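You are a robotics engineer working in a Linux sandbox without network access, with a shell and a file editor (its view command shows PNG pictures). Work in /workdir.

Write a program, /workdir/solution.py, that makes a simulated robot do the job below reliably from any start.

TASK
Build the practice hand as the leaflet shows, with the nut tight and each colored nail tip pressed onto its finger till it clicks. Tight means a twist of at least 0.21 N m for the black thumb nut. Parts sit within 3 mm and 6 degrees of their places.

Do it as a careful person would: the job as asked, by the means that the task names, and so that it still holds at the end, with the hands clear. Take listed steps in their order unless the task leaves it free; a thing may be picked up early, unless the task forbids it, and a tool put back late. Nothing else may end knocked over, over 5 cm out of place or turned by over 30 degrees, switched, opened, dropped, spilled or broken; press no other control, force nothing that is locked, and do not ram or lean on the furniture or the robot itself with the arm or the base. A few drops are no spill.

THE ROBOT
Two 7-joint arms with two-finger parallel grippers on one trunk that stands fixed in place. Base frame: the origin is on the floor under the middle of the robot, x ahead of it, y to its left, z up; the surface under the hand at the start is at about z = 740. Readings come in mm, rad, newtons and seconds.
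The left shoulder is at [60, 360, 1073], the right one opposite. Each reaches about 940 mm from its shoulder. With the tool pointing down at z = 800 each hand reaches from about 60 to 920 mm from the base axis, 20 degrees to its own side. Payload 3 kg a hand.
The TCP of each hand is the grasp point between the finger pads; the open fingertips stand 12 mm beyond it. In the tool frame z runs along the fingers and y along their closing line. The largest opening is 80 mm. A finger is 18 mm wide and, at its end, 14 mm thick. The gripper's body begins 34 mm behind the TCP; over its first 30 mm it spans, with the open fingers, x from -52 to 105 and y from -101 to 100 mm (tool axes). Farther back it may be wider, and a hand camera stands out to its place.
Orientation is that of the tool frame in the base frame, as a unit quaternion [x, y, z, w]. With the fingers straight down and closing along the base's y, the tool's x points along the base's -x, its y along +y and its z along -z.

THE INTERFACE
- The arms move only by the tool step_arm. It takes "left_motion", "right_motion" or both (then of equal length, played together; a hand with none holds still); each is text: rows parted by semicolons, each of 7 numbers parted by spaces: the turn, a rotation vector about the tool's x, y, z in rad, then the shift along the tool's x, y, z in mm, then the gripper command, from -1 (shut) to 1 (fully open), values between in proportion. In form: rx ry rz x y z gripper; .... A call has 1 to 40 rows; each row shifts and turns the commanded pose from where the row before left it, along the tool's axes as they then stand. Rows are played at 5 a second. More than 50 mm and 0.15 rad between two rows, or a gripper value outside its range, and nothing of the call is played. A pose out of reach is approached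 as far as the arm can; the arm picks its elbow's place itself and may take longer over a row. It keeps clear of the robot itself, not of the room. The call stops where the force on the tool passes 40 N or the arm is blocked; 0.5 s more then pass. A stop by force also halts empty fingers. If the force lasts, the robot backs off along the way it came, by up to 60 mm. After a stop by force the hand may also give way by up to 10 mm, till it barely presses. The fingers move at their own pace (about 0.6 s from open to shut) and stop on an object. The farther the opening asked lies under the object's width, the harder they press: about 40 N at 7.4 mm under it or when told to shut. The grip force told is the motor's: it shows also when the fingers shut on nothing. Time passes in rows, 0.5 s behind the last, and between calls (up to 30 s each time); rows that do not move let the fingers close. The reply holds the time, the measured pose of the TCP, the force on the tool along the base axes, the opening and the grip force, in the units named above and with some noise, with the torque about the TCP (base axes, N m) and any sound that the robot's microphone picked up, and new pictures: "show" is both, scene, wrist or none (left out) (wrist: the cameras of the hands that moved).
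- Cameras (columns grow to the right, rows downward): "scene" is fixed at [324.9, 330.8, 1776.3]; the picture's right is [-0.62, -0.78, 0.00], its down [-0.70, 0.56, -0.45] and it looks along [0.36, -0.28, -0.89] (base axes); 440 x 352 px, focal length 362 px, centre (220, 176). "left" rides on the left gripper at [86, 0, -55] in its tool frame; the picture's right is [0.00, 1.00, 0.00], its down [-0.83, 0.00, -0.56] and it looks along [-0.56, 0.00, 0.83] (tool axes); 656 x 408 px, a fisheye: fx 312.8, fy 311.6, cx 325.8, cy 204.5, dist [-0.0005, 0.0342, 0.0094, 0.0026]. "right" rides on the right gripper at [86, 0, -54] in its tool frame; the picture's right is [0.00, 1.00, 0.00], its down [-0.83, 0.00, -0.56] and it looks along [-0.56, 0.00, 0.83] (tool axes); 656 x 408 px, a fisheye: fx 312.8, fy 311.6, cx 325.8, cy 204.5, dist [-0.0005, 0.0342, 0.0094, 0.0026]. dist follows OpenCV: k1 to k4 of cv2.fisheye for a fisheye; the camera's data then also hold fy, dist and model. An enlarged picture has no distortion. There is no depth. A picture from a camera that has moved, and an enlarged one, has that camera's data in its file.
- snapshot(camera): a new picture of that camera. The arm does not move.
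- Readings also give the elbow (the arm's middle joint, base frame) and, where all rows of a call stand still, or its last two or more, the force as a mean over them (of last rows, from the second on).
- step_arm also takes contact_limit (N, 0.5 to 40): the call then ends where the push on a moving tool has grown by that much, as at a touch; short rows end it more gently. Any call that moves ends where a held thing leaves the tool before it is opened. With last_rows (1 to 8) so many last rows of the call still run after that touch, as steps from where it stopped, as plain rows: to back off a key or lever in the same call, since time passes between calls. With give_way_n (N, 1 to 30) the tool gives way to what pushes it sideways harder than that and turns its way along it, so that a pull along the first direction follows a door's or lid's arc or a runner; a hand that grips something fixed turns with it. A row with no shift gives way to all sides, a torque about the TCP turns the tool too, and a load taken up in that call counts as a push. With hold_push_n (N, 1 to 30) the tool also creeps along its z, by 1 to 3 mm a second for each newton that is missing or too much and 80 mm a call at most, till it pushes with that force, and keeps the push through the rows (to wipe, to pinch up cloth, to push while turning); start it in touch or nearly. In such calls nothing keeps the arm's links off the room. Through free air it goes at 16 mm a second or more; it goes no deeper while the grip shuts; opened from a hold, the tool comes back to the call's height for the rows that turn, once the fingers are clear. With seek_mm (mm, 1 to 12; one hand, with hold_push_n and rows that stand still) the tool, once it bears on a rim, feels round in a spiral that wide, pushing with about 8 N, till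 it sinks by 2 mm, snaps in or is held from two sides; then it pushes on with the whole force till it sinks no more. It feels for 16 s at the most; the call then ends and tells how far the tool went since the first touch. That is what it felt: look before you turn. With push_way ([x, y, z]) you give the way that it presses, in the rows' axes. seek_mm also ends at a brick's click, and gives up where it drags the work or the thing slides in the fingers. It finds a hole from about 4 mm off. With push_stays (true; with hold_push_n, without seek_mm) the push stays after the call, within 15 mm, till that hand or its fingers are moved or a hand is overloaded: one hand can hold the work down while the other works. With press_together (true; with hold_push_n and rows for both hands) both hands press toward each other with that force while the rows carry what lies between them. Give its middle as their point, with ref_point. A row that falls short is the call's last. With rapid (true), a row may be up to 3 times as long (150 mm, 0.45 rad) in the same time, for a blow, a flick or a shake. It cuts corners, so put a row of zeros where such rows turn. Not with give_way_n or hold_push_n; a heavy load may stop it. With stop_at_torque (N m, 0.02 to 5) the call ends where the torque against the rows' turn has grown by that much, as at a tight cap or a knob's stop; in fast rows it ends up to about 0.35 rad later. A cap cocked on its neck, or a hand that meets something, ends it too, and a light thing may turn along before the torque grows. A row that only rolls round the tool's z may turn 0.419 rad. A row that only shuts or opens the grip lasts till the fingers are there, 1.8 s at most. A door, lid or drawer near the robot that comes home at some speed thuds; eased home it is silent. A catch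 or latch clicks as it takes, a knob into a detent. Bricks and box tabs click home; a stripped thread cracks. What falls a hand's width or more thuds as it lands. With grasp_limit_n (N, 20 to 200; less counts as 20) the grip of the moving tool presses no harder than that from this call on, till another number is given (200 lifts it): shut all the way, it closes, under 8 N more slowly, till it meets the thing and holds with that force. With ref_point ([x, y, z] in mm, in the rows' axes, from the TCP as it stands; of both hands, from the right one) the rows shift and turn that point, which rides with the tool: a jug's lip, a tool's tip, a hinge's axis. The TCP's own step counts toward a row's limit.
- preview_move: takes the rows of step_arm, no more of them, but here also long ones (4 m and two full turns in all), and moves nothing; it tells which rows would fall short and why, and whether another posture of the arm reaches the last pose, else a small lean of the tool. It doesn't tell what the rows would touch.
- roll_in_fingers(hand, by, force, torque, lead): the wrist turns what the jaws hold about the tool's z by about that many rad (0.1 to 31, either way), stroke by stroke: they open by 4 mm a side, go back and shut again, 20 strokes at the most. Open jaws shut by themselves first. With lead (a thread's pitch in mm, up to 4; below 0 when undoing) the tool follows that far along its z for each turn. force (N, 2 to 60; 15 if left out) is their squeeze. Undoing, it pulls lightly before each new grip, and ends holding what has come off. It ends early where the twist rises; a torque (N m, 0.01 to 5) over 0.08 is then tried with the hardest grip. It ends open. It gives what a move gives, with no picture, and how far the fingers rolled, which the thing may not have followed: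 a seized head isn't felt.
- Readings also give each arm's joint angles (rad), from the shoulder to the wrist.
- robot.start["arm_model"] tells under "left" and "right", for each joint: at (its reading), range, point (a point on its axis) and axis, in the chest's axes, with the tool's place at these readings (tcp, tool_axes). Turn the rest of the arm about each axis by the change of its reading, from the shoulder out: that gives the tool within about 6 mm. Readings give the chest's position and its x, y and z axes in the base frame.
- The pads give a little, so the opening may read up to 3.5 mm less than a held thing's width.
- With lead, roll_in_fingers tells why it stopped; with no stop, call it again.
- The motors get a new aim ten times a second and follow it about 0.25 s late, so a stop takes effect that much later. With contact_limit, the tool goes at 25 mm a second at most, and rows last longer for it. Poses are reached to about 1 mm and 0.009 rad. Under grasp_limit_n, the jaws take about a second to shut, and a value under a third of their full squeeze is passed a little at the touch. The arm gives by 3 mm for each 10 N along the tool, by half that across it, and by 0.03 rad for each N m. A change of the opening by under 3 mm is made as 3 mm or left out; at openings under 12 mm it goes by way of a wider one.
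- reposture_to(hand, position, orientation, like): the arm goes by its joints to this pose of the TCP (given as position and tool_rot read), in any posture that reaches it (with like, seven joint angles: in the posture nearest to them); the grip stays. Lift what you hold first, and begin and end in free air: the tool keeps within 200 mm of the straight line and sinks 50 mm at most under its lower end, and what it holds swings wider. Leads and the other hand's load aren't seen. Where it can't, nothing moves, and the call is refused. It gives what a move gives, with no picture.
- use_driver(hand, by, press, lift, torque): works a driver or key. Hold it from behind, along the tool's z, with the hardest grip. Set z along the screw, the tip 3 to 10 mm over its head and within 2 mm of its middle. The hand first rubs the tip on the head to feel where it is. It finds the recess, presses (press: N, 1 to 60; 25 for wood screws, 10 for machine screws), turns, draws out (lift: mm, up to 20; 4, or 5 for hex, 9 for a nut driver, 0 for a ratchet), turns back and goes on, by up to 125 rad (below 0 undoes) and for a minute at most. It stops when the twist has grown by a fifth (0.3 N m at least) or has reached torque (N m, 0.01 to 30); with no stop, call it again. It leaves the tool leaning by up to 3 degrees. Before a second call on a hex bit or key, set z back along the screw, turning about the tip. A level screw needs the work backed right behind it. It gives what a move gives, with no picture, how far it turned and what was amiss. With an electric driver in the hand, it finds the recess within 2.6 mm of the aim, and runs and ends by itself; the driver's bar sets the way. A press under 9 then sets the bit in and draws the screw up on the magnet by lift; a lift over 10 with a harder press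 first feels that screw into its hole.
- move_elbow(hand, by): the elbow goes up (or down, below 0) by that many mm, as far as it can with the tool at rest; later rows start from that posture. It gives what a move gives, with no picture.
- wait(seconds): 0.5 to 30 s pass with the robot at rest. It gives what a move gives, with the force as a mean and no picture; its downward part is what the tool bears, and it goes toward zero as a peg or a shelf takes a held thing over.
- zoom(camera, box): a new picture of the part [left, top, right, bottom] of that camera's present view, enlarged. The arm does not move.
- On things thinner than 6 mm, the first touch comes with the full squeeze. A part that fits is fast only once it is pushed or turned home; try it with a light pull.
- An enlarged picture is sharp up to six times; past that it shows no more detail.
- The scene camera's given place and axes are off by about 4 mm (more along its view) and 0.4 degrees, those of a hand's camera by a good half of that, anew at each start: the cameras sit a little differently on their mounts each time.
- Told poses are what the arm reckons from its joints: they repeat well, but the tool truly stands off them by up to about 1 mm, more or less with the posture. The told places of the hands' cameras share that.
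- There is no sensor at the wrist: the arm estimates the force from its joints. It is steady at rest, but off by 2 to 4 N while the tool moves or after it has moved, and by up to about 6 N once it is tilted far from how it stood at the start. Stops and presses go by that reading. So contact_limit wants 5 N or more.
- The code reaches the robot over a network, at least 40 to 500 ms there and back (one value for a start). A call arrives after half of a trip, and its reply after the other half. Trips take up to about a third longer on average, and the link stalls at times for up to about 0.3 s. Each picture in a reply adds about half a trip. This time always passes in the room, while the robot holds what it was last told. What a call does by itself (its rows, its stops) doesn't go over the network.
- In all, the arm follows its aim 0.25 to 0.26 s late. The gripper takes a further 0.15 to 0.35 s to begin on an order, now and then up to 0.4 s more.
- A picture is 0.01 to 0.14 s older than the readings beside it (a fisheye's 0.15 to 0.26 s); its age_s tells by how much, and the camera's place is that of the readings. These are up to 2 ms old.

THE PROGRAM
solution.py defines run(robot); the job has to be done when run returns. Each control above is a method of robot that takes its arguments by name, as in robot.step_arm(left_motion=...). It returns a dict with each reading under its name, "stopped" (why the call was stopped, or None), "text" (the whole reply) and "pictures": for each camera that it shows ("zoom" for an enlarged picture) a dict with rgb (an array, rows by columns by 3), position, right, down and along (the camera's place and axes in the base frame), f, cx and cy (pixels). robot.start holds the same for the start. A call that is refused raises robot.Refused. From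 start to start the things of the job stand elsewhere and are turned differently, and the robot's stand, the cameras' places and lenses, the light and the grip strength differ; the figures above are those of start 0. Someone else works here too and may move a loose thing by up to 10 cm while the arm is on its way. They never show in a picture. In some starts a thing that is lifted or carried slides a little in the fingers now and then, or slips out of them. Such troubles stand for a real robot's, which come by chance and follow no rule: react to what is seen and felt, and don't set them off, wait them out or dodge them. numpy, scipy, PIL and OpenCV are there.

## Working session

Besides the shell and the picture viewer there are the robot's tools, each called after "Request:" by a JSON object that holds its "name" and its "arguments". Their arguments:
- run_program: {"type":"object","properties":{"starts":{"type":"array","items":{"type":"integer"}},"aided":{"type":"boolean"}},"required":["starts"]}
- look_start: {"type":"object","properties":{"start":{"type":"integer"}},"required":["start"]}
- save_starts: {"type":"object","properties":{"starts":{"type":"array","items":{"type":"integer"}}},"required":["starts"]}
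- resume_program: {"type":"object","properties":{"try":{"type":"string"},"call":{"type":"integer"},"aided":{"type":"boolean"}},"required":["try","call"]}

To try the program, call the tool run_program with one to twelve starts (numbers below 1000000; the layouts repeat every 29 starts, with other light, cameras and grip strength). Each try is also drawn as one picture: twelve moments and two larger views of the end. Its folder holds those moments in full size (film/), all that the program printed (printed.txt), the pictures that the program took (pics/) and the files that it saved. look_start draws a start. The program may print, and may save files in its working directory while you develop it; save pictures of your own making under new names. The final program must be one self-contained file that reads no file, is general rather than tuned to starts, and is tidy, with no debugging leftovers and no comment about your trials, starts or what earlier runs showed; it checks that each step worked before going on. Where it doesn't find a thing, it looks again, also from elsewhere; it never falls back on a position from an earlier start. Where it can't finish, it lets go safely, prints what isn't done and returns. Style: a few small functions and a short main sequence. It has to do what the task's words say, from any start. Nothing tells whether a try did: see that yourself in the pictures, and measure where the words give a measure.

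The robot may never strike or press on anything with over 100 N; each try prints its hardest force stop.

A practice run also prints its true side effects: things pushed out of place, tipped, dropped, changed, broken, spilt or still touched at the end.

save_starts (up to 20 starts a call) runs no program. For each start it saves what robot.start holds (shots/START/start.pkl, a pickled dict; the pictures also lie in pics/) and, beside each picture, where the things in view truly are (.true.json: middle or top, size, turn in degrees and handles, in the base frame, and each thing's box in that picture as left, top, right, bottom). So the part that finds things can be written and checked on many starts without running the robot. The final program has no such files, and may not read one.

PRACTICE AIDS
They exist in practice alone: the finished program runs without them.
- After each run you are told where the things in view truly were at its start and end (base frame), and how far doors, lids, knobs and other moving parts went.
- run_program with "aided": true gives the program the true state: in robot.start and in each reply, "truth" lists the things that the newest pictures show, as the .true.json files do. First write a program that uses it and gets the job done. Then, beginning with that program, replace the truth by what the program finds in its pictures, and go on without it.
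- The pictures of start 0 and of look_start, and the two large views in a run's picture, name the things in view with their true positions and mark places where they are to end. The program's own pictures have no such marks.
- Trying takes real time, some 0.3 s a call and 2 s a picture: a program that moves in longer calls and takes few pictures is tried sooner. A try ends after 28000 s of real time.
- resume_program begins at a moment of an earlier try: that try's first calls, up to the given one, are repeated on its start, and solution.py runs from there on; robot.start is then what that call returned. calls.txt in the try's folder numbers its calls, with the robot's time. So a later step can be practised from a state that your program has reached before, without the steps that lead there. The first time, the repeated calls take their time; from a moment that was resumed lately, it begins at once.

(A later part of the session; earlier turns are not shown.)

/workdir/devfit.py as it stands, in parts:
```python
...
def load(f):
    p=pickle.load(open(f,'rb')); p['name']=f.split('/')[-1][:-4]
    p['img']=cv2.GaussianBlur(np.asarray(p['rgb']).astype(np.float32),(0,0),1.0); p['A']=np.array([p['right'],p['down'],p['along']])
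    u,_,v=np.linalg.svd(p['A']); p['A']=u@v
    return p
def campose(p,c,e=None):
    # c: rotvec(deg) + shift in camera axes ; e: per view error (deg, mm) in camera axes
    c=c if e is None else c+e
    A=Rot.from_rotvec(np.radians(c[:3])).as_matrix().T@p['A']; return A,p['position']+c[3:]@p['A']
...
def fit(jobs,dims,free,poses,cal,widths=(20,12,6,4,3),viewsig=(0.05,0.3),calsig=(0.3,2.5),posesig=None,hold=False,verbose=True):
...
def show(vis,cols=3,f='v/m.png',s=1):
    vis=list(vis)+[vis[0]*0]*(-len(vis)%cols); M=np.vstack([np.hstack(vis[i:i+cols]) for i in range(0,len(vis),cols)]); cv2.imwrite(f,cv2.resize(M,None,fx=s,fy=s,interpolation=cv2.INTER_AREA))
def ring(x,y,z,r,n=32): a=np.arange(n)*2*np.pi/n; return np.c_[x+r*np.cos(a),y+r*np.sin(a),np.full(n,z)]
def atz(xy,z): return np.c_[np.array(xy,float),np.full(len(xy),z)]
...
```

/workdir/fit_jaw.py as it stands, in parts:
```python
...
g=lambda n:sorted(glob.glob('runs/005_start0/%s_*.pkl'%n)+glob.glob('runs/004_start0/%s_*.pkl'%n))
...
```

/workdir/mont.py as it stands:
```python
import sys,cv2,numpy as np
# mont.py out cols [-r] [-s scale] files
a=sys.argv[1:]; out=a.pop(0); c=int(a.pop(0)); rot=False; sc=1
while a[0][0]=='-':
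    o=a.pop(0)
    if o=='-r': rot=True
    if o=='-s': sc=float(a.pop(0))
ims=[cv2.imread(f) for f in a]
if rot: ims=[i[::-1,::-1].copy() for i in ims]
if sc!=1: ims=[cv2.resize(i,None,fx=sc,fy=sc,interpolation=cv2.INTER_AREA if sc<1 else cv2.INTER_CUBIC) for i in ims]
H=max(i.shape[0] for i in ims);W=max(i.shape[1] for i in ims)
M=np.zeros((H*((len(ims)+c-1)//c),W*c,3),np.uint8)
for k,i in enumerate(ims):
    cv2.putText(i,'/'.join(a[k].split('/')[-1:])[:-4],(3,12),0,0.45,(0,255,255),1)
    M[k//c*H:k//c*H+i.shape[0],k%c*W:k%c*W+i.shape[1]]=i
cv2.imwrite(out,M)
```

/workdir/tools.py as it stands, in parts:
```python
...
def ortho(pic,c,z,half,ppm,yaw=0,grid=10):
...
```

Request:
{"name": "run_program", "arguments": {"starts": [1,3,5,6,7,9,10,13,15,18], "aided": true}}

```text
start 1: the program ran to its end; ended at 35 s after 38 calls; force stops 0; side effects: none; picture: runs/008_start1/film.png
truly, at the start (base frame, mm): practice hand palm middle [551.0, 94.0, 749.0], turned 6.0 degrees; practice hand cover middle [666.0, 377.0, 746.0], turned -15.0 degrees; practice thumb middle [856.0, -60.0, 749.0], turned -10.0 degrees; practice index finger middle [593.0, -258.0, 749.0], turned -13.0 degrees; practice middle finger middle [860.0, -430.0, 749.0], turned 63.0 degrees; practice ring finger middle [847.0, -167.0, 749.0], turned 172.0 degrees; practice little finger middle [467.0, -301.0, 749.0], turned 138.0 degrees; black thumb nut middle [644.0, 122.0, 748.0], turned -122.0 degrees; teal nail tip middle [823.0, 156.0, 762.0], turned -101.0 degrees; red nail tip middle [849.0, 289.0, 762.0], turned -101.0 degrees; pink nail tip middle [832.0, 200.0, 762.0], turned -101.0 degrees; purple nail tip middle [815.0, 112.0, 762.0], turned -101.0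 degrees; orange nail tip middle [840.0, 245.0, 762.0], turned -101.0 degrees; nail tip holder middle [833.0, 200.0, 751.0], turned -101.0 degrees
truly, at the end (base frame, mm): practice hand palm middle [551.0, 94.0, 749.0], turned 6.0 degrees; practice hand cover middle [666.0, 377.0, 746.0], turned -15.0 degrees; practice thumb middle [856.0, -60.0, 749.0], turned -10.0 degrees; practice index finger middle [593.0, -258.0, 749.0], turned -13.0 degrees; practice middle finger middle [860.0, -430.0, 749.0], turned 63.0 degrees; practice ring finger middle [847.0, -167.0, 749.0], turned 172.0 degrees; practice little finger middle [467.0, -301.0, 749.0], turned 138.0 degrees; black thumb nut middle [644.0, 122.0, 748.0], turned -122.0 degrees; teal nail tip middle [823.0, 156.0, 762.0], turned -101.0 degrees; red nail tip middle [849.0, 289.0, 762.0], turned -101.0 degrees; pink nail tip middle [832.0, 200.0, 762.0], turned -101.0 degrees; purple nail tip middle [815.0, 112.0, 762.0], turned -101.0 degrees; orange nail tip middle [840.0, 245.0, 762.0], turned -101.0 degrees

start 3: the program ran to its end; ended at 45 s after 38 calls; force stops 0; side effects: none; picture: runs/008_start3/film.png
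truly, at the start (base frame, mm): practice hand palm middle [434.0, 287.0, 749.0], turned -8.0 degrees; practice hand cover middle [417.0, 431.0, 746.0], turned 174.0 degrees; practice thumb middle [561.0, -388.0, 749.0], turned 10.0 degrees; practice index finger middle [714.0, -257.0, 749.0], turned 102.0 degrees; practice middle finger middle [469.0, -241.0, 749.0], turned 21.0 degrees; practice ring finger middle [681.0, -133.0, 749.0], turned -8.0 degrees; practice little finger middle [572.0, -232.0, 749.0], turned -7.0 degrees; black thumb nut middle [849.0, 386.0, 748.0], turned 91.0 degrees; teal nail tip middle [675.0, 337.0, 762.0], turned -84.0 degrees; red nail tip middle [662.0, 471.0, 762.0], turned -84.0 degrees; pink nail tip middle [671.0, 381.0, 762.0], turned -84.0 degrees; purple nail tip middle [680.0, 292.0, 762.0], turned -84.0 degrees; orange nail tip middle [666.0, 426.0, 762.0], turned -84.0 degrees; nail tip holder middle [673.0, 382.0, 751.0], turned -84.0 degrees
truly, at the end (base frame, mm): practice hand palm middle [434.0, 287.0, 749.0], turned -8.0 degrees; practice hand cover middle [417.0, 431.0, 746.0], turned 174.0 degrees; practice thumb middle [561.0, -388.0, 749.0], turned 10.0 degrees; practice index finger middle [714.0, -257.0, 749.0], turned 102.0 degrees; practice middle finger middle [469.0, -241.0, 749.0], turned 21.0 degrees; practice ring finger middle [681.0, -133.0, 749.0], turned -8.0 degrees; practice little finger middle [572.0, -232.0, 749.0], turned -7.0 degrees; black thumb nut middle [849.0, 386.0, 748.0], turned 91.0 degrees; teal nail tip middle [675.0, 337.0, 762.0], turned -84.0 degrees; red nail tip middle [662.0, 471.0, 762.0], turned -84.0 degrees; pink nail tip middle [671.0, 381.0, 762.0], turned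 -84.0 degrees; purple nail tip middle [680.0, 292.0, 762.0], turned -84.0 degrees; orange nail tip middle [666.0, 426.0, 762.0], turned -84.0 degrees; nail tip holder middle [673.0, 382.0, 751.0], turned -84.0 degrees

start 5: the program ran to its end; ended at 51 s after 38 calls; force stops 0; side effects: none; picture: runs/008_start5/film.png
truly, at the start (base frame, mm): practice hand palm middle [611.0, 450.0, 749.0], turned -86.0 degrees; practice hand cover middle [557.0, 304.0, 746.0], turned -53.0 degrees; practice thumb middle [762.0, -287.0, 749.0], turned -4.0 degrees; practice index finger middle [435.0, -386.0, 749.0], turned 62.0 degrees; practice middle finger middle [620.0, -292.0, 749.0], turned -5.0 degrees; practice ring finger middle [739.0, -181.0, 749.0], turned 135.0 degrees; practice little finger middle [677.0, -528.0, 749.0], turned -25.0 degrees; black thumb nut middle [483.0, 182.0, 748.0], turned 15.0 degrees; teal nail tip middle [790.0, 167.0, 762.0], turned -89.0 degrees; red nail tip middle [788.0, 302.0, 762.0], turned -89.0 degrees; pink nail tip middle [789.0, 212.0, 762.0], turned -89.0 degrees; purple nail tip middle [790.0, 122.0, 762.0], turned -89.0 degrees; orange nail tip middle [789.0, 257.0, 762.0], turned -89.0 degrees; nail tip holder middle [791.0, 212.0, 751.0], turned -89.0 degrees
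truly, at the end (base frame, mm): practice hand palm middle [611.0, 450.0, 749.0], turned -86.0 degrees; practice hand cover middle [557.0, 304.0, 746.0], turned -53.0 degrees; practice thumb middle [762.0, -287.0, 749.0], turned -4.0 degrees; practice index finger middle [435.0, -386.0, 749.0], turned 62.0 degrees; practice middle finger middle [620.0, -292.0, 749.0], turned -5.0 degrees; practice ring finger middle [739.0, -181.0, 749.0], turned 135.0 degrees; practice little finger middle [677.0, -528.0, 749.0], turned -25.0 degrees; black thumb nut middle [483.0, 182.0, 748.0], turned 15.0 degrees; teal nail tip middle [790.0, 167.0, 762.0], turned -89.0 degrees; red nail tip middle [788.0, 302.0, 762.0], turned -89.0 degrees; pink nail tip middle [789.0, 212.0, 762.0], turned -89.0 degrees; purple nail tip middle [790.0, 122.0, 762.0], turned -89.0 degrees; orange nail tip middle [789.0, 257.0, 762.0], turned -89.0 degrees

start 6: the program ran to its end; ended at 36 s after 38 calls; force stops 0; side effects: none; picture: runs/008_start6/film.png
truly, at the start (base frame, mm): practice hand palm middle [847.0, 301.0, 749.0], turned -90.0 degrees; practice hand cover middle [620.0, 372.0, 746.0], turned -56.0 degrees; practice thumb middle [798.0, 111.0, 749.0], turned 46.0 degrees; practice index finger middle [473.0, -44.0, 749.0], turned -62.0 degrees; practice middle finger middle [554.0, -340.0, 749.0], turned 143.0 degrees; practice ring finger middle [588.0, -206.0, 749.0], turned -124.0 degrees; practice little finger middle [786.0, -133.0, 749.0], turned 76.0 degrees; black thumb nut middle [749.0, 438.0, 748.0], turned 171.0 degrees; teal nail tip middle [736.0, 234.0, 762.0], turned -97.0 degrees; red nail tip middle [753.0, 368.0, 762.0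], turned -97.0 degrees; pink nail tip middle [741.0, 278.0, 762.0], turned -97.0 degrees; purple nail tip middle [730.0, 189.0, 762.0], turned -97.0 degrees; orange nail tip middle [747.0, 323.0, 762.0], turned -97.0 degrees; nail tip holder middle [743.0, 278.0, 751.0], turned -97.0 degrees; leaflet middle [968.0, -84.0, 873.0], turned -84.0 degrees
truly, at the end (base frame, mm): practice hand palm middle [847.0, 301.0, 749.0], turned -90.0 degrees; practice hand cover middle [620.0, 372.0, 746.0], turned -56.0 degrees; practice thumb middle [798.0, 111.0, 749.0], turned 46.0 degrees; practice index finger middle [473.0, -44.0, 749.0], turned -62.0 degrees; practice middle finger middle [554.0, -340.0, 749.0], turned 143.0 degrees; practice ring finger middle [588.0, -206.0, 749.0], turned -124.0 degrees; practice little finger middle [786.0, -133.0, 749.0], turned 76.0 degrees; black thumb nut middle [749.0, 438.0, 748.0], turned 171.0 degrees; teal nail tip middle [736.0, 234.0, 762.0], turned -97.0 degrees; red nail tip middle [753.0, 368.0, 762.0], turned -97.0 degrees; pink nail tip middle [741.0, 278.0, 762.0], turned -97.0 degrees; purple nail tip middle [730.0, 189.0, 762.0], turned -97.0 degrees; orange nail tip middle [747.0, 323.0, 762.0], turned -97.0 degrees; nail tip holder middle [743.0, 278.0, 751.0], turned -97.0 degrees

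start 7: the program ran to its end; ended at 54 s after 38 calls; force stops 0; side effects: none; picture: runs/008_start7/film.png
truly, at the start (base frame, mm): practice hand palm middle [672.0, 87.0, 749.0], turned -90.0 degrees; practice hand cover middle [763.0, 449.0, 746.0], turned -69.0 degrees; practice thumb middle [817.0, -254.0, 749.0], turned -173.0 degrees; practice index finger middle [486.0, -426.0, 749.0], turned -150.0 degrees; practice middle finger middle [604.0, -272.0, 749.0], turned -11.0 degrees; practice ring finger middle [710.0, -454.0, 749.0], turned 169.0 degrees; practice little finger middle [747.0, -352.0, 749.0], turned -56.0 degrees; black thumb nut middle [447.0, 303.0, 748.0], turned 151.0 degrees; teal nail tip middle [806.0, 108.0, 762.0], turned -74.0 degrees; red nail tip middle [768.0, 238.0, 762.0], turned -74.0 degrees; pink nail tip middle [793.0, 151.0, 762.0], turned -74.0 degrees; purple nail tip middle [818.0, 65.0, 762.0], turned -74.0 degrees; orange nail tip middle [780.0, 194.0, 762.0], turned -74.0 degrees; nail tip holder middle [795.0, 152.0, 751.0], turned -74.0 degrees
truly, at the end (base frame, mm): practice hand palm middle [672.0, 87.0, 749.0], turned -90.0 degrees; practice hand cover middle [763.0, 449.0, 746.0], turned -69.0 degrees; practice thumb middle [817.0, -254.0, 749.0], turned -173.0 degrees; practice index finger middle [486.0, -426.0, 749.0], turned -150.0 degrees; practice middle finger middle [604.0, -272.0, 749.0], turned -11.0 degrees; practice ring finger middle [710.0, -454.0, 749.0], turned 169.0 degrees; practice little finger middle [747.0, -352.0, 749.0], turned -56.0 degrees; black thumb nut middle [447.0, 303.0, 748.0], turned 151.0 degrees; teal nail tip middle [806.0, 108.0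, 762.0], turned -74.0 degrees; red nail tip middle [768.0, 238.0, 762.0], turned -74.0 degrees; pink nail tip middle [793.0, 151.0, 762.0], turned -74.0 degrees; purple nail tip middle [818.0, 65.0, 762.0], turned -74.0 degrees; orange nail tip middle [780.0, 194.0, 762.0], turned -74.0 degrees

start 9: the program ran to its end; ended at 50 s after 38 calls; force stops 0; side effects: none; picture: runs/008_start9/film.png
truly, at the start (base frame, mm): practice hand palm middle [500.0, 156.0, 749.0], turned 34.0 degrees; practice hand cover middle [464.0, 300.0, 746.0], turned -21.0 degrees; practice thumb middle [467.0, -228.0, 749.0], turned 14.0 degrees; practice index finger middle [640.0, -466.0, 749.0], turned -96.0 degrees; practice middle finger middle [750.0, -168.0, 749.0], turned 14.0 degrees; practice ring finger middle [722.0, -285.0, 749.0], turned 42.0 degrees; practice little finger middle [510.0, -394.0, 749.0], turned -111.0 degrees; black thumb nut middle [626.0, 89.0, 748.0], turned 68.0 degrees; teal nail tip middle [750.0, 152.0, 762.0], turned -99.0 degrees; red nail tip middle [771.0, 286.0, 762.0], turned -99.0 degrees; pink nail tip middle [757.0, 197.0, 762.0], turned -99.0 degrees; purple nail tip middle [744.0, 108.0, 762.0], turned -99.0 degrees; orange nail tip middle [764.0, 241.0, 762.0], turned -99.0 degrees; nail tip holder middle [759.0, 196.0, 751.0], turned -99.0 degrees; leaflet middle [905.0, -161.0, 873.0], turned -90.0 degrees
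truly, at the end (base frame, mm): practice hand palm middle [500.0, 156.0, 749.0], turned 34.0 degrees; practice hand cover middle [464.0, 300.0, 746.0], turned -21.0 degrees; practice thumb middle [467.0, -228.0, 749.0], turned 14.0 degrees; practice index finger middle [640.0, -466.0, 749.0], turned -96.0 degrees; practice middle finger middle [750.0, -168.0, 749.0], turned 14.0 degrees; practice ring finger middle [722.0, -285.0, 749.0], turned 42.0 degrees; practice little finger middle [510.0, -394.0, 749.0], turned -111.0 degrees; black thumb nut middle [626.0, 89.0, 748.0], turned 68.0 degrees; teal nail tip middle [750.0, 152.0, 762.0], turned -99.0 degrees; red nail tip middle [771.0, 286.0, 762.0], turned -99.0 degrees; pink nail tip middle [757.0, 197.0, 762.0], turned -99.0 degrees; purple nail tip middle [744.0, 108.0, 762.0], turned -99.0 degrees; orange nail tip middle [764.0, 241.0, 762.0], turned -99.0 degrees

start 10: the program ran to its end; ended at 45 s after 38 calls; force stops 0; side effects: none; picture: runs/008_start10/film.png
truly, at the start (base frame, mm): practice hand palm middle [498.0, 152.0, 749.0], turned -96.0 degrees; practice hand cover middle [632.0, 358.0, 746.0], turned 167.0 degrees; practice thumb middle [661.0, -223.0, 749.0], turned 146.0 degrees; practice index finger middle [446.0, -338.0, 749.0], turned -103.0 degrees; practice middle finger middle [587.0, -279.0, 749.0], turned -21.0 degrees; practice ring finger middle [535.0, -172.0, 749.0], turned -107.0 degrees; practice little finger middle [773.0, -237.0, 749.0], turned -98.0 degrees; black thumb nut middle [679.0, 141.0, 748.0], turned 73.0 degrees; teal nail tip middle [802.0, 104.0, 762.0], turned -90.0 degrees; red nail tip middle [801.0, 239.0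, 762.0], turned -90.0 degrees; pink nail tip middle [801.0, 149.0, 762.0], turned -90.0 degrees; purple nail tip middle [802.0, 59.0, 762.0], turned -90.0 degrees; orange nail tip middle [801.0, 194.0, 762.0], turned -90.0 degrees; nail tip holder middle [803.0, 149.0, 751.0], turned -90.0 degrees; leaflet middle [948.0, -50.0, 873.0], turned -88.0 degrees
truly, at the end (base frame, mm): practice hand palm middle [498.0, 152.0, 749.0], turned -96.0 degrees; practice hand cover middle [632.0, 358.0, 746.0], turned 167.0 degrees; practice thumb middle [661.0, -223.0, 749.0], turned 146.0 degrees; practice index finger middle [446.0, -338.0, 749.0], turned -103.0 degrees; practice middle finger middle [587.0, -279.0, 749.0], turned -21.0 degrees; practice ring finger middle [535.0, -172.0, 749.0], turned -107.0 degrees; practice little finger middle [773.0, -237.0, 749.0], turned -98.0 degrees; black thumb nut middle [679.0, 141.0, 748.0], turned 73.0 degrees; teal nail tip middle [802.0, 104.0, 762.0], turned -90.0 degrees; red nail tip middle [801.0, 239.0, 762.0], turned -90.0 degrees; pink nail tip middle [801.0, 149.0, 762.0], turned -90.0 degrees; purple nail tip middle [802.0, 59.0, 762.0], turned -90.0 degrees; orange nail tip middle [801.0, 194.0, 762.0], turned -90.0 degrees

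start 13: the program ran to its end; ended at 57 s after 38 calls; force stops 0; side effects: none; picture: runs/008_start13/film.png
truly, at the start (base frame, mm): practice hand palm middle [584.0, 270.0, 749.0], turned -177.0 degrees; practice hand cover middle [714.0, 517.0, 746.0], turned -12.0 degrees; practice thumb middle [623.0, -233.0, 749.0], turned -6.0 degrees; practice index finger middle [725.0, -136.0, 749.0], turned -157.0 degrees; practice middle finger middle [742.0, -237.0, 749.0], turned -89.0 degrees; practice ring finger middle [640.0, -127.0, 749.0], turned -156.0 degrees; practice little finger middle [722.0, -331.0, 749.0], turned 164.0 degrees; black thumb nut middle [495.0, 319.0, 748.0], turned -57.0 degrees; teal nail tip middle [839.0, 272.0, 762.0], turned -104.0 degrees; red nail tip middle [873.0, 403.0, 762.0], turned -104.0 degrees; pink nail tip middle [850.0, 315.0, 762.0], turned -104.0 degrees; purple nail tip middle [828.0, 228.0, 762.0], turned -104.0 degrees; orange nail tip middle [862.0, 359.0, 762.0], turned -104.0 degrees; leaflet middle [922.0, -41.0, 873.0], turned -93.0 degrees
truly, at the end (base frame, mm): practice hand palm middle [584.0, 270.0, 749.0], turned -177.0 degrees; practice hand cover middle [714.0, 517.0, 746.0], turned -12.0 degrees; practice thumb middle [623.0, -233.0, 749.0], turned -6.0 degrees; practice index finger middle [725.0, -136.0, 749.0], turned -157.0 degrees; practice middle finger middle [742.0, -237.0, 749.0], turned -89.0 degrees; practice ring finger middle [640.0, -127.0, 749.0], turned -156.0 degrees; practice little finger middle [722.0, -331.0, 749.0], turned 164.0 degrees; black thumb nut middle [495.0, 319.0, 748.0], turned -57.0 degrees; teal nail tip middle [839.0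, 272.0, 762.0], turned -104.0 degrees; red nail tip middle [873.0, 403.0, 762.0], turned -104.0 degrees; pink nail tip middle [850.0, 315.0, 762.0], turned -104.0 degrees; purple nail tip middle [828.0, 228.0, 762.0], turned -104.0 degrees; orange nail tip middle [862.0, 359.0, 762.0], turned -104.0 degrees

start 15: the program ran to its end; ended at 46 s after 38 calls; force stops 0; side effects: none; picture: runs/008_start15/film.png
truly, at the start (base frame, mm): practice hand palm middle [529.0, 161.0, 749.0], turned 7.0 degrees; practice hand cover middle [576.0, 350.0, 746.0], turned 90.0 degrees; practice thumb middle [778.0, -86.0, 749.0], turned 17.0 degrees; practice index finger middle [774.0, -297.0, 749.0], turned -15.0 degrees; practice middle finger middle [636.0, -402.0, 749.0], turned 32.0 degrees; practice ring finger middle [525.0, -153.0, 749.0], turned -139.0 degrees; practice little finger middle [764.0, -528.0, 749.0], turned -79.0 degrees; black thumb nut middle [891.0, 254.0, 748.0], turned -96.0 degrees; teal nail tip middle [764.0, 169.0, 762.0], turned -89.0 degrees; red nail tip middle [762.0, 304.0, 762.0], turned -89.0 degrees; pink nail tip middle [763.0, 214.0, 762.0], turned -89.0 degrees; purple nail tip middle [765.0, 124.0, 762.0], turned -89.0 degrees; orange nail tip middle [763.0, 259.0, 762.0], turned -89.0 degrees
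truly, at the end (base frame, mm): practice hand palm middle [529.0, 161.0, 749.0], turned 7.0 degrees; practice hand cover middle [576.0, 350.0, 746.0], turned 90.0 degrees; practice thumb middle [778.0, -86.0, 749.0], turned 17.0 degrees; practice index finger middle [774.0, -297.0, 749.0], turned -15.0 degrees; practice middle finger middle [636.0, -402.0, 749.0], turned 32.0 degrees; practice ring finger middle [525.0, -153.0, 749.0], turned -139.0 degrees; practice little finger middle [764.0, -528.0, 749.0], turned -79.0 degrees; black thumb nut middle [891.0, 254.0, 748.0], turned -96.0 degrees; teal nail tip middle [764.0, 169.0, 762.0], turned -89.0 degrees; red nail tip middle [762.0, 304.0, 762.0], turned -89.0 degrees; pink nail tip middle [763.0, 214.0, 762.0], turned -89.0 degrees; purple nail tip middle [765.0, 124.0, 762.0], turned -89.0 degrees; orange nail tip middle [763.0, 259.0, 762.0], turned -89.0 degrees

start 18: the program ran to its end; ended at 47 s after 38 calls; force stops 0; side effects: none; picture: runs/008_start18/film.png
truly, at the start (base frame, mm): practice hand palm middle [771.0, 622.0, 749.0], turned -86.0 degrees; practice hand cover middle [601.0, 359.0, 746.0], turned -123.0 degrees; practice thumb middle [548.0, -40.0, 749.0], turned 156.0 degrees; practice index finger middle [747.0, -219.0, 749.0], turned -37.0 degrees; practice middle finger middle [540.0, -327.0, 749.0], turned 36.0 degrees; practice ring finger middle [713.0, -57.0, 749.0], turned 108.0 degrees; practice little finger middle [433.0, 20.0, 749.0], turned -105.0 degrees; black thumb nut middle [876.0, 520.0, 748.0], turned -64.0 degrees; teal nail tip middle [834.0, 221.0, 762.0], turned -77.0 degrees; red nail tip middle [804.0, 353.0, 762.0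], turned -77.0 degrees; pink nail tip middle [824.0, 265.0, 762.0], turned -77.0 degrees; purple nail tip middle [844.0, 177.0, 762.0], turned -77.0 degrees; orange nail tip middle [814.0, 309.0, 762.0], turned -77.0 degrees
truly, at the end (base frame, mm): practice hand palm middle [771.0, 622.0, 749.0], turned -86.0 degrees; practice hand cover middle [601.0, 359.0, 746.0], turned -123.0 degrees; practice thumb middle [548.0, -40.0, 749.0], turned 156.0 degrees; practice index finger middle [747.0, -219.0, 749.0], turned -37.0 degrees; practice middle finger middle [540.0, -327.0, 749.0], turned 36.0 degrees; practice ring finger middle [713.0, -57.0, 749.0], turned 108.0 degrees; practice little finger middle [433.0, 20.0, 749.0], turned -105.0 degrees; black thumb nut middle [876.0, 520.0, 748.0], turned -64.0 degrees; teal nail tip middle [834.0, 221.0, 762.0], turned -77.0 degrees; red nail tip middle [804.0, 353.0, 762.0], turned -77.0 degrees; pink nail tip middle [824.0, 265.0, 762.0], turned -77.0 degrees; purple nail tip middle [844.0, 177.0, 762.0], turned -77.0 degrees; orange nail tip middle [814.0, 309.0, 762.0], turned -77.0 degrees
off left [-3.3  1.1 -0.8 -0.1 -0.   0. ] None
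```

```bash
cd /workdir; cat > pk.py <<'E'
import sys,pickle,cv2,numpy as np
# pk.py out cols scale files(pkl)
a=sys.argv[1:]; out,c,sc=a[0],int(a[1]),float(a[2]); fs=a[3:]
ims=[]
for f in fs:
    i=np.ascontiguousarray(pickle.load(open(f,'rb'))['rgb'][::-1,::-1,::-1]); i=cv2.resize(i,None,fx=sc,fy=sc,interpolation=cv2.INTER_AREA)
    cv2.putText(i,'/'.join(f.split('/')[-2:])[4:-4],(3,12),0,0.45,(0,255,255),1); ims.append(i)
H=max(i.shape[0] for i in ims);W=max(i.shape[1] for i in ims)
M=np.zeros((H*((len(ims)+c-1)//c),W*c,3),np.uint8)
for k,i in enumerate(ims): M[k//c*H:k//c*H+i.shape[0],k%c*W:k%c*W+i.shape[1]]=i
cv2.imwrite(out,M)
E
python3 pk.py v/m.png 3 0.9 runs/008_start{1,5,10}/sur0_left.pkl runs/008_start{1,5,10}/sur0_right.pkl runs/008_start{1,5,10}/sur1_left.pkl runs/008_start{1,5,10}/mid_left.pkl
```

```text
(no output)
```

View /workdir/v/m.png

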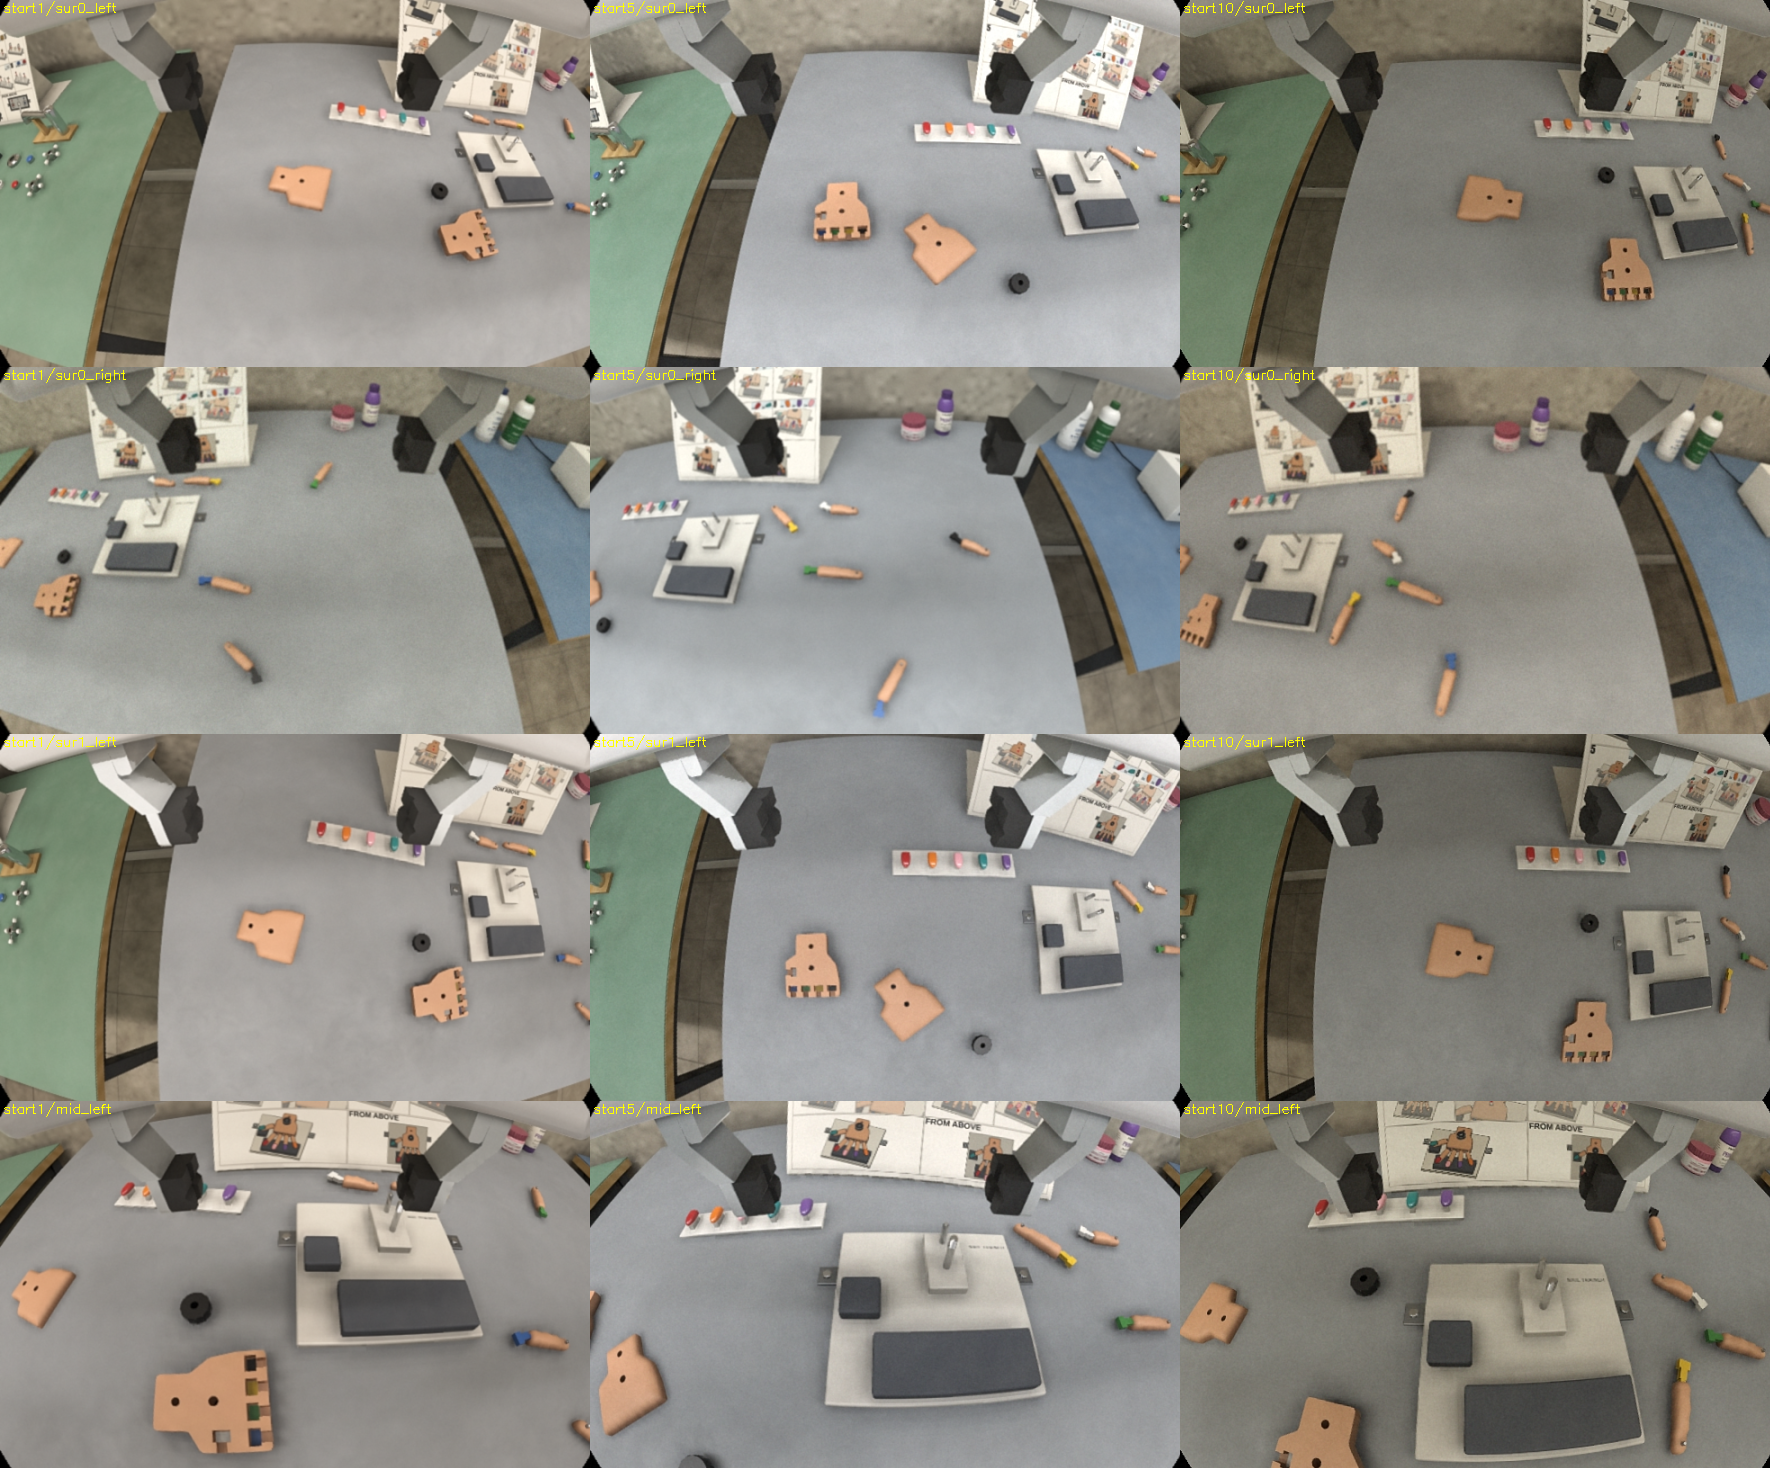

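```bash
cd /workdir && ls runs/008_start1/film; python3 - <<'E'
import cv2,numpy as np,glob
for n in (1,5,6,7,9): 
    fs=sorted(glob.glob(f'runs/008_start{n}/film/*.png')); print(n,[cv2.imread(f).shape for f in fs[-3:]])
E
python3 mont.py v/m.png 2 runs/008_start1/film/*{05,06,10,11}*.png
```

```text
00_0s.png
01_5s.png
02_5s.png
03_12s.png
04_12s.png
05_18s.png
06_18s.png
07_25s.png
08_25s.png
09_31s.png
10_31s.png
11_35s.png
1 [(400, 640, 3), (400, 640, 3), (400, 640, 3)]
5 [(400, 640, 3), (400, 640, 3), (400, 640, 3)]
6 [(400, 640, 3), (400, 640, 3), (400, 640, 3)]
7 [(400, 640, 3), (400, 640, 3), (400, 640, 3)]
9 [(400, 640, 3), (400, 640, 3), (400, 640, 3)]
```

View /workdir/runs/008_start1/film.png

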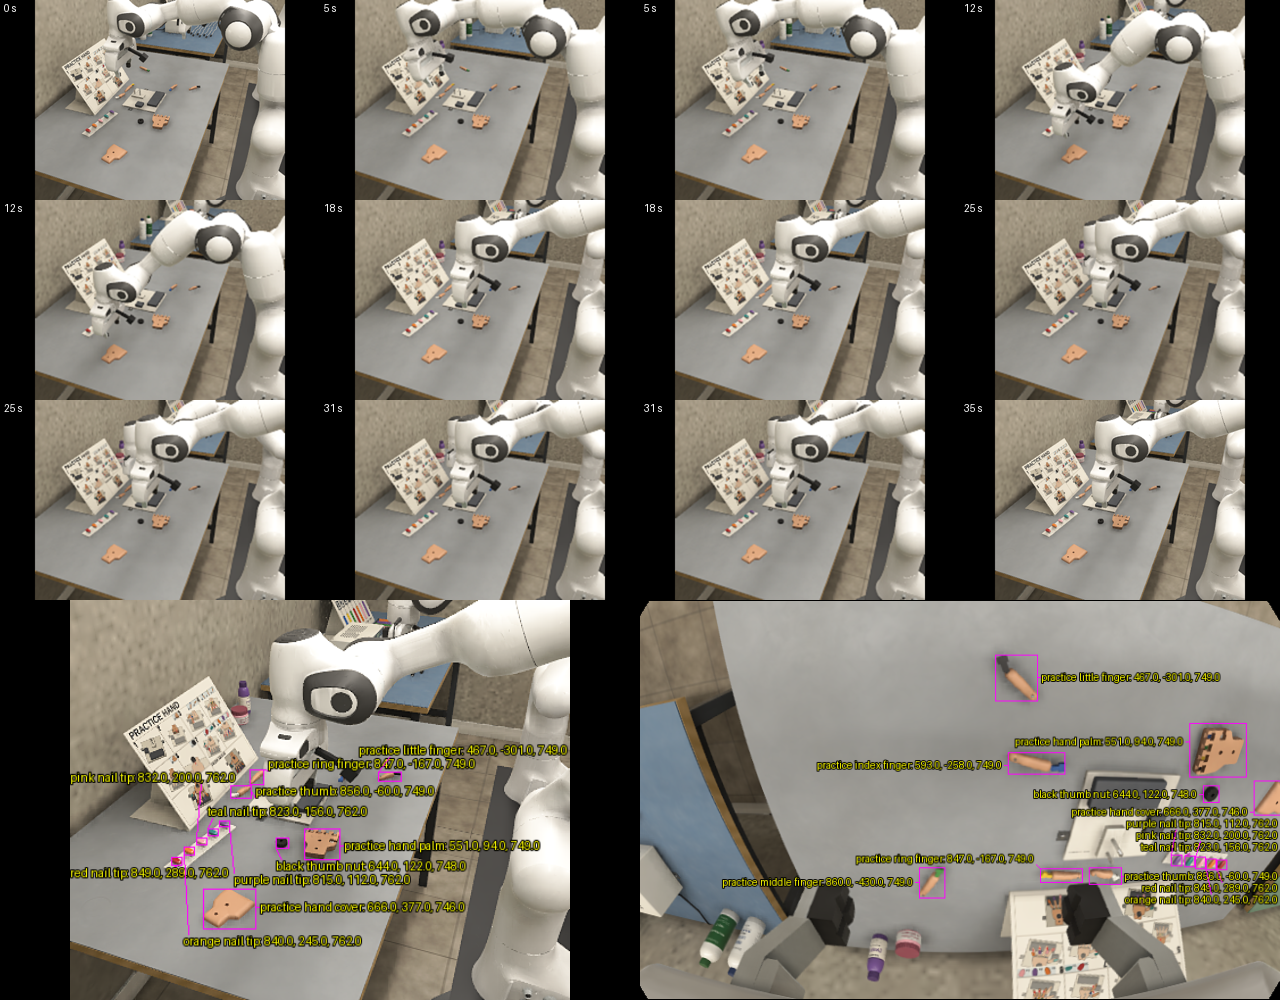

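```bash
cd /workdir && python3 - <<'E'
from tools import *
import glob
p=load('runs/005_start0/palm_30.pkl'); 
from devfit import *
C=pickle.load(open('calL.pkl','rb'))
ims=[]
for f,c,z,yaw in (('palm_30',(647.34,338.46),755.93,31.7),('palm_-120',(647.34,338.46),755.93,31.7)):
    p=load('runs/005_start0/%s.pkl'%f); A,pos=campose(p,C['L']); q=dict(p,right=A[0],down=A[1],along=A[2],position=pos)
    ims.append(ortho(q,c,z+0.4,60,7,yaw))
cv2.imwrite('v/m.png',np.hstack(ims))
E
python3 mont.py v/m2.png 4 -r -s 0.7 runs/005_start0/cover_{-170,-90,0,90}.png; ls runs/004_start0/*.png runs/006_start0/*.png | tr '\n' ' '
```

```text
runs/004_start0/cover_a.png runs/004_start0/cover_top.png runs/004_start0/film.png runs/004_start0/index_a.png runs/004_start0/index_top.png runs/004_start0/little_a.png runs/004_start0/little_top.png runs/004_start0/middle_a.png runs/004_start0/middle_top.png runs/004_start0/nails_a.png runs/004_start0/nails_b.png runs/004_start0/nails_top.png runs/004_start0/nut_a.png runs/004_start0/nut_top.png runs/004_start0/palm_a.png runs/004_start0/palm_b.png runs/004_start0/palm_top.png runs/004_start0/ring_a.png runs/004_start0/ring_top.png runs/004_start0/stand_a.png runs/004_start0/stand_b.png runs/004_start0/stand_top.png runs/004_start0/thumb_a.png runs/004_start0/thumb_top.png runs/006_start0/film.png runs/006_start0/n0.png runs/006_start0/n1.png runs/006_start0/n2.png runs/006_start0/n3.png runs/006_start0/n4.png runs/006_start0/n5.png runs/006_start0/n6.png 
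```

View /workdir/v/m.png

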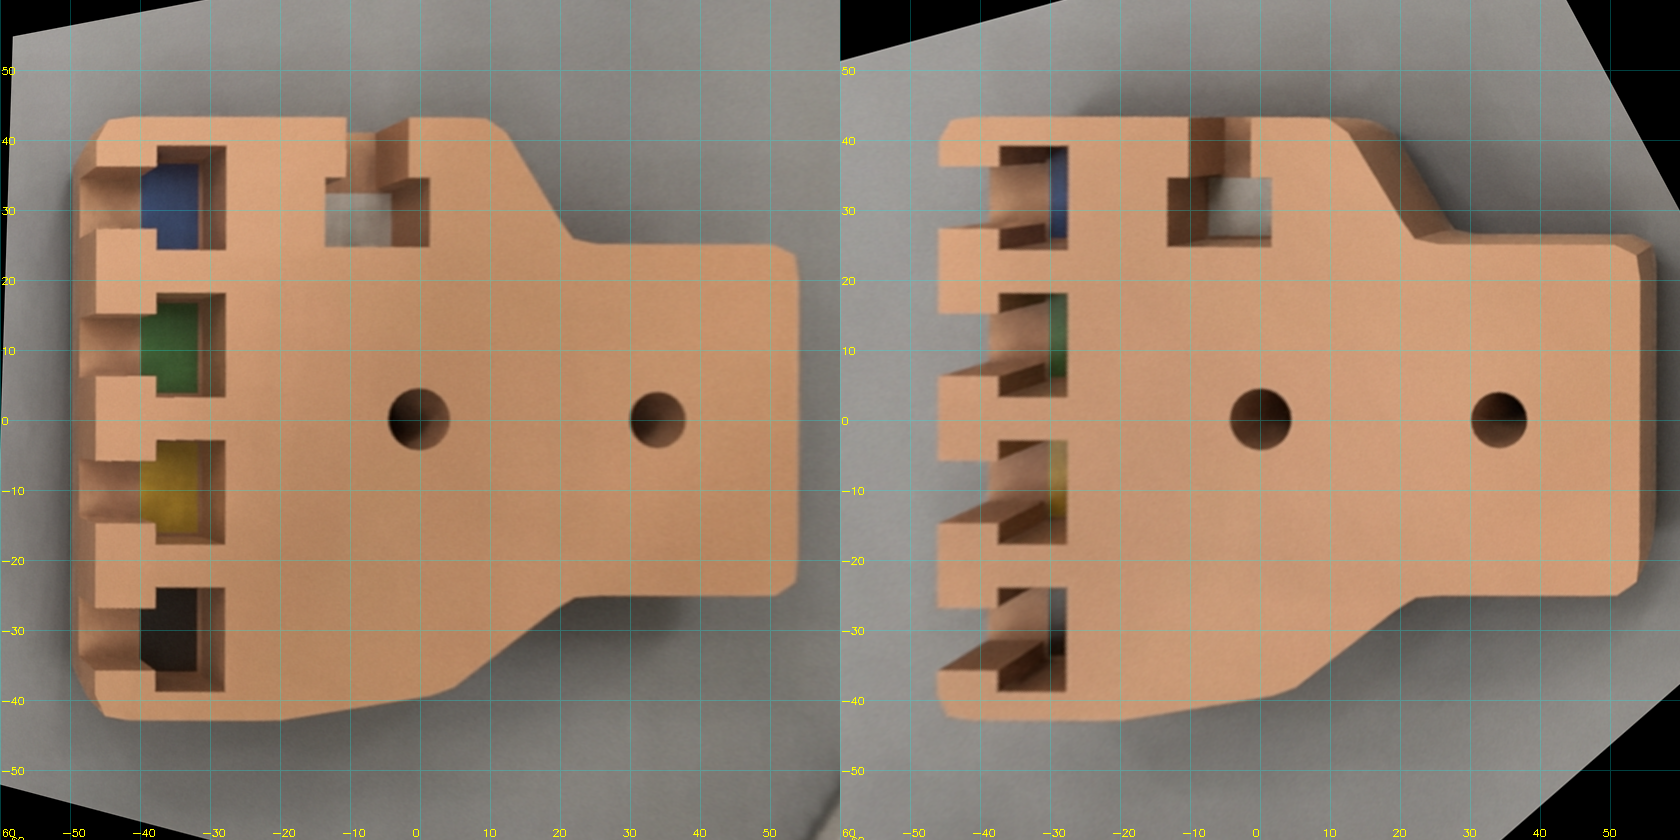

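View /workdir/v/m2.png

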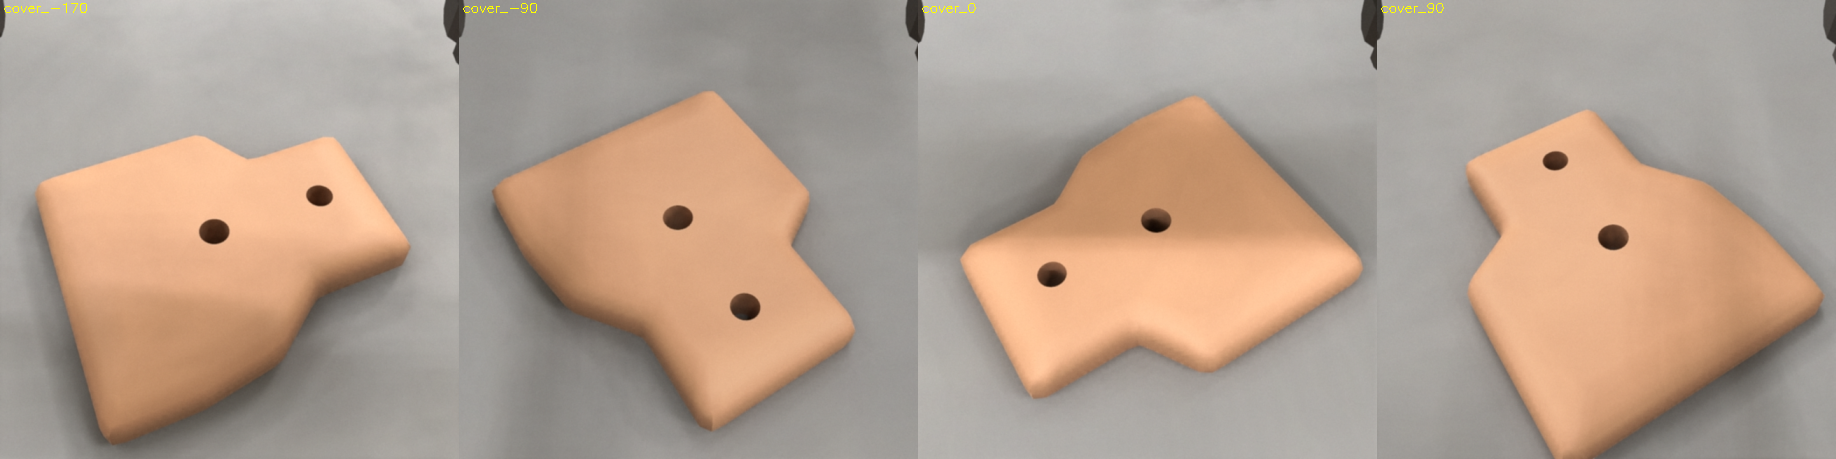

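```bash
cd /workdir && cat > fit_cover.py <<'E'
from devfit import *
import fit_palm as fp
from fit_jaw import g
MAIN=np.array([(-46,40),(-45,42.3),(-42,43),(9,43),(12.5,41),(22,25.5),(21.5,-25.5),(4.5,-38.4),(1,-39.6),(-20,-43),(-42,-43),(-45,-42.3),(-46,-40.)])
WR=np.array([(5,25),(50.5,25),(53.3,23.7),(54,21),(54,-21),(53.3,-23.7),(50.5,-25),(5,-25.)])
def inset(P,i):
    lo,hi=P.min(0),P.max(0); c=(lo+hi)/2; return c+(P-c)*(1-i/((hi-lo)/2))
def cover(d):
    L=[(0,d['i0']),(d['z1'],d['i1']),(8,d['i2']),(11,d['i3']),(13,d['i4'])]
    return [('loop',ring(0,0,13,4.4)),('loop',ring(34,0,13,4))]+[('solid',np.vstack([atz(inset(P,i),z) for z,i in L])) for P in (MAIN,WR)]
D=dict(fp.D,i0=0,i1=0,z1=4,i2=1,i3=3,i4=7); D.update(nw=4.45,hw=7.45,h0=-37.5,h1=-27.55)
C=pickle.load(open('calL2.pkl','rb'))
jobs=[(load(f),fp.palm,'palm','L') for f in g('palm')]+[(load(f),cover,'cover','L') for f in g('cover')]
P={'palm':np.array([647.34,338.46,755.93,31.7]),'cover':np.array([456.1,376.6,738,122.])}
d,P,C,E,vis=fit(jobs,D,[],P,C,widths=(16,12,8,6))
d,P,C,E,vis=fit(jobs,D,['i0','i1','i2','i3','i4'],P,C,widths=(8,6,4,3,3))
show(vis[-6:],3)
E
python3 fit_cover.py; python3 mont.py v/m2.png 4 -r -s 0.7 runs/006_start0/n?.png; cat runs/006_start0/solution.py | tail -32
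```

```text
n 5029 med 0.18 inl 0.92
{}
{'palm': array([647.38, 338.49, 756.58,  32.02]), 'cover': array([456.06, 377.15, 737.75, 122.55])}
{'L': array([ 0.07,  0.36, -0.35, -1.16, -0.02,  3.14])}
view err rms [0.02 0.01 0.01 0.08 0.21 0.26]
n 4962 med 0.16 inl 0.94
{'i0': 0.05, 'i1': -0.09, 'i2': 1.09, 'i3': 3.62, 'i4': 7.0}
{'palm': array([647.37, 338.49, 756.29,  31.78]), 'cover': array([455.98, 377.12, 737.77, 122.33])}
{'L': array([ 0.13,  0.21, -0.16, -0.72,  0.04,  3.35])}
view err rms [0.02 0.01 0.01 0.07 0.18 0.16]
def run(robot):
    np.set_printoptions(precision=2,suppress=True,linewidth=200)
    L=Arm(robot,'left');Rr=Arm(robot,'right')
    a=L; R=down(0); p0=np.array([560,300,800.]); a.go(p0,R)
    def pr(t): print(t,a.p-p0,(a.R*R.inv()).as_rotvec()*1000,a.last['left_force'],a.last['time_s'])
    def mv(d,r=(0,0,0),n=1,**k): a.play([[*R.inv().apply(r),*R.inv().apply(d),a.g]]*n,**k)
    for i in range(2): mv([0,0,0]); pr('zero')
    a.last=robot.wait(seconds=2); pr('wait')
    for ax in range(2):
        for s in (1,1,1,1,1,-1,-1,-1,-1,-1): mv(np.eye(3)[ax]*.3*s); pr('ax%d %+.1f'%(ax,.3*s))
    for s in (1,1,1,1,-1,-1,-1,-1): mv([0,0,0],[0,0,.003*s]); pr('rz %+d'%(3*s))
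    for i in range(5): mv([0,0,-4]); pr('down4')
    for i in range(2): mv([0,0,5],n=2); pr('up10')
    for i in range(2): mv([0,0,-1],n=10); pr('down10 slow')
    mv([0,0,-5],n=4,contact_limit=6); pr('down20 cl')
    mv([0,0,-1],n=15,contact_limit=6); pr('touch'); print(a.last['text'])
    mv([0,0,0],n=3); pr('still')
    for i in range(3): mv([0,0,-1]); pr('press1')
    for i in range(8): mv([0,0,.7]); pr('rise')
    a.go([560,300,850],R); 
    a.grip(26)
    a.go([768.1,415.3,850],R); a.go([768.1,415.3,790],R); shoot(a,[768,415,762],40,'n0'); a.go([768.1,415.3,769.5],R);  shoot(a,[768,415,762],30,'n1')
    a.grip(0,grasp_limit_n=20); print(a.last['text']); shoot(a,[768,415,762],30,'n2')
    for i in range(5): mv([0,0,1.5]); pr('lift')
    print(a.last['text'])
    a.go([768,415,830],R); shoot(a,a.p-[0,0,8],25,'n3'); shoot(a,[768,415,758],30,'n4')
    view(a,[768,415,758],150,-90,10); a.last=robot.wait(seconds=0.5); shoot(a,[768,415,758],30,'n5')
    a.go([600,300,950],R)
    R2=Rot.from_euler('x',-80,degrees=True)*R; a.go([550,60,960],R2); 
    T=a.p+a.R.apply([0,0,12]); print(T)
    R3=Rot.from_euler('x',50,degrees=True)*down(90); 
    Rr.go([550,-200,1000],down(90)); view(Rr,T,190,90,45); Rr.last=robot.wait(seconds=0.5); shoot(Rr,T,25,'n6')
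```

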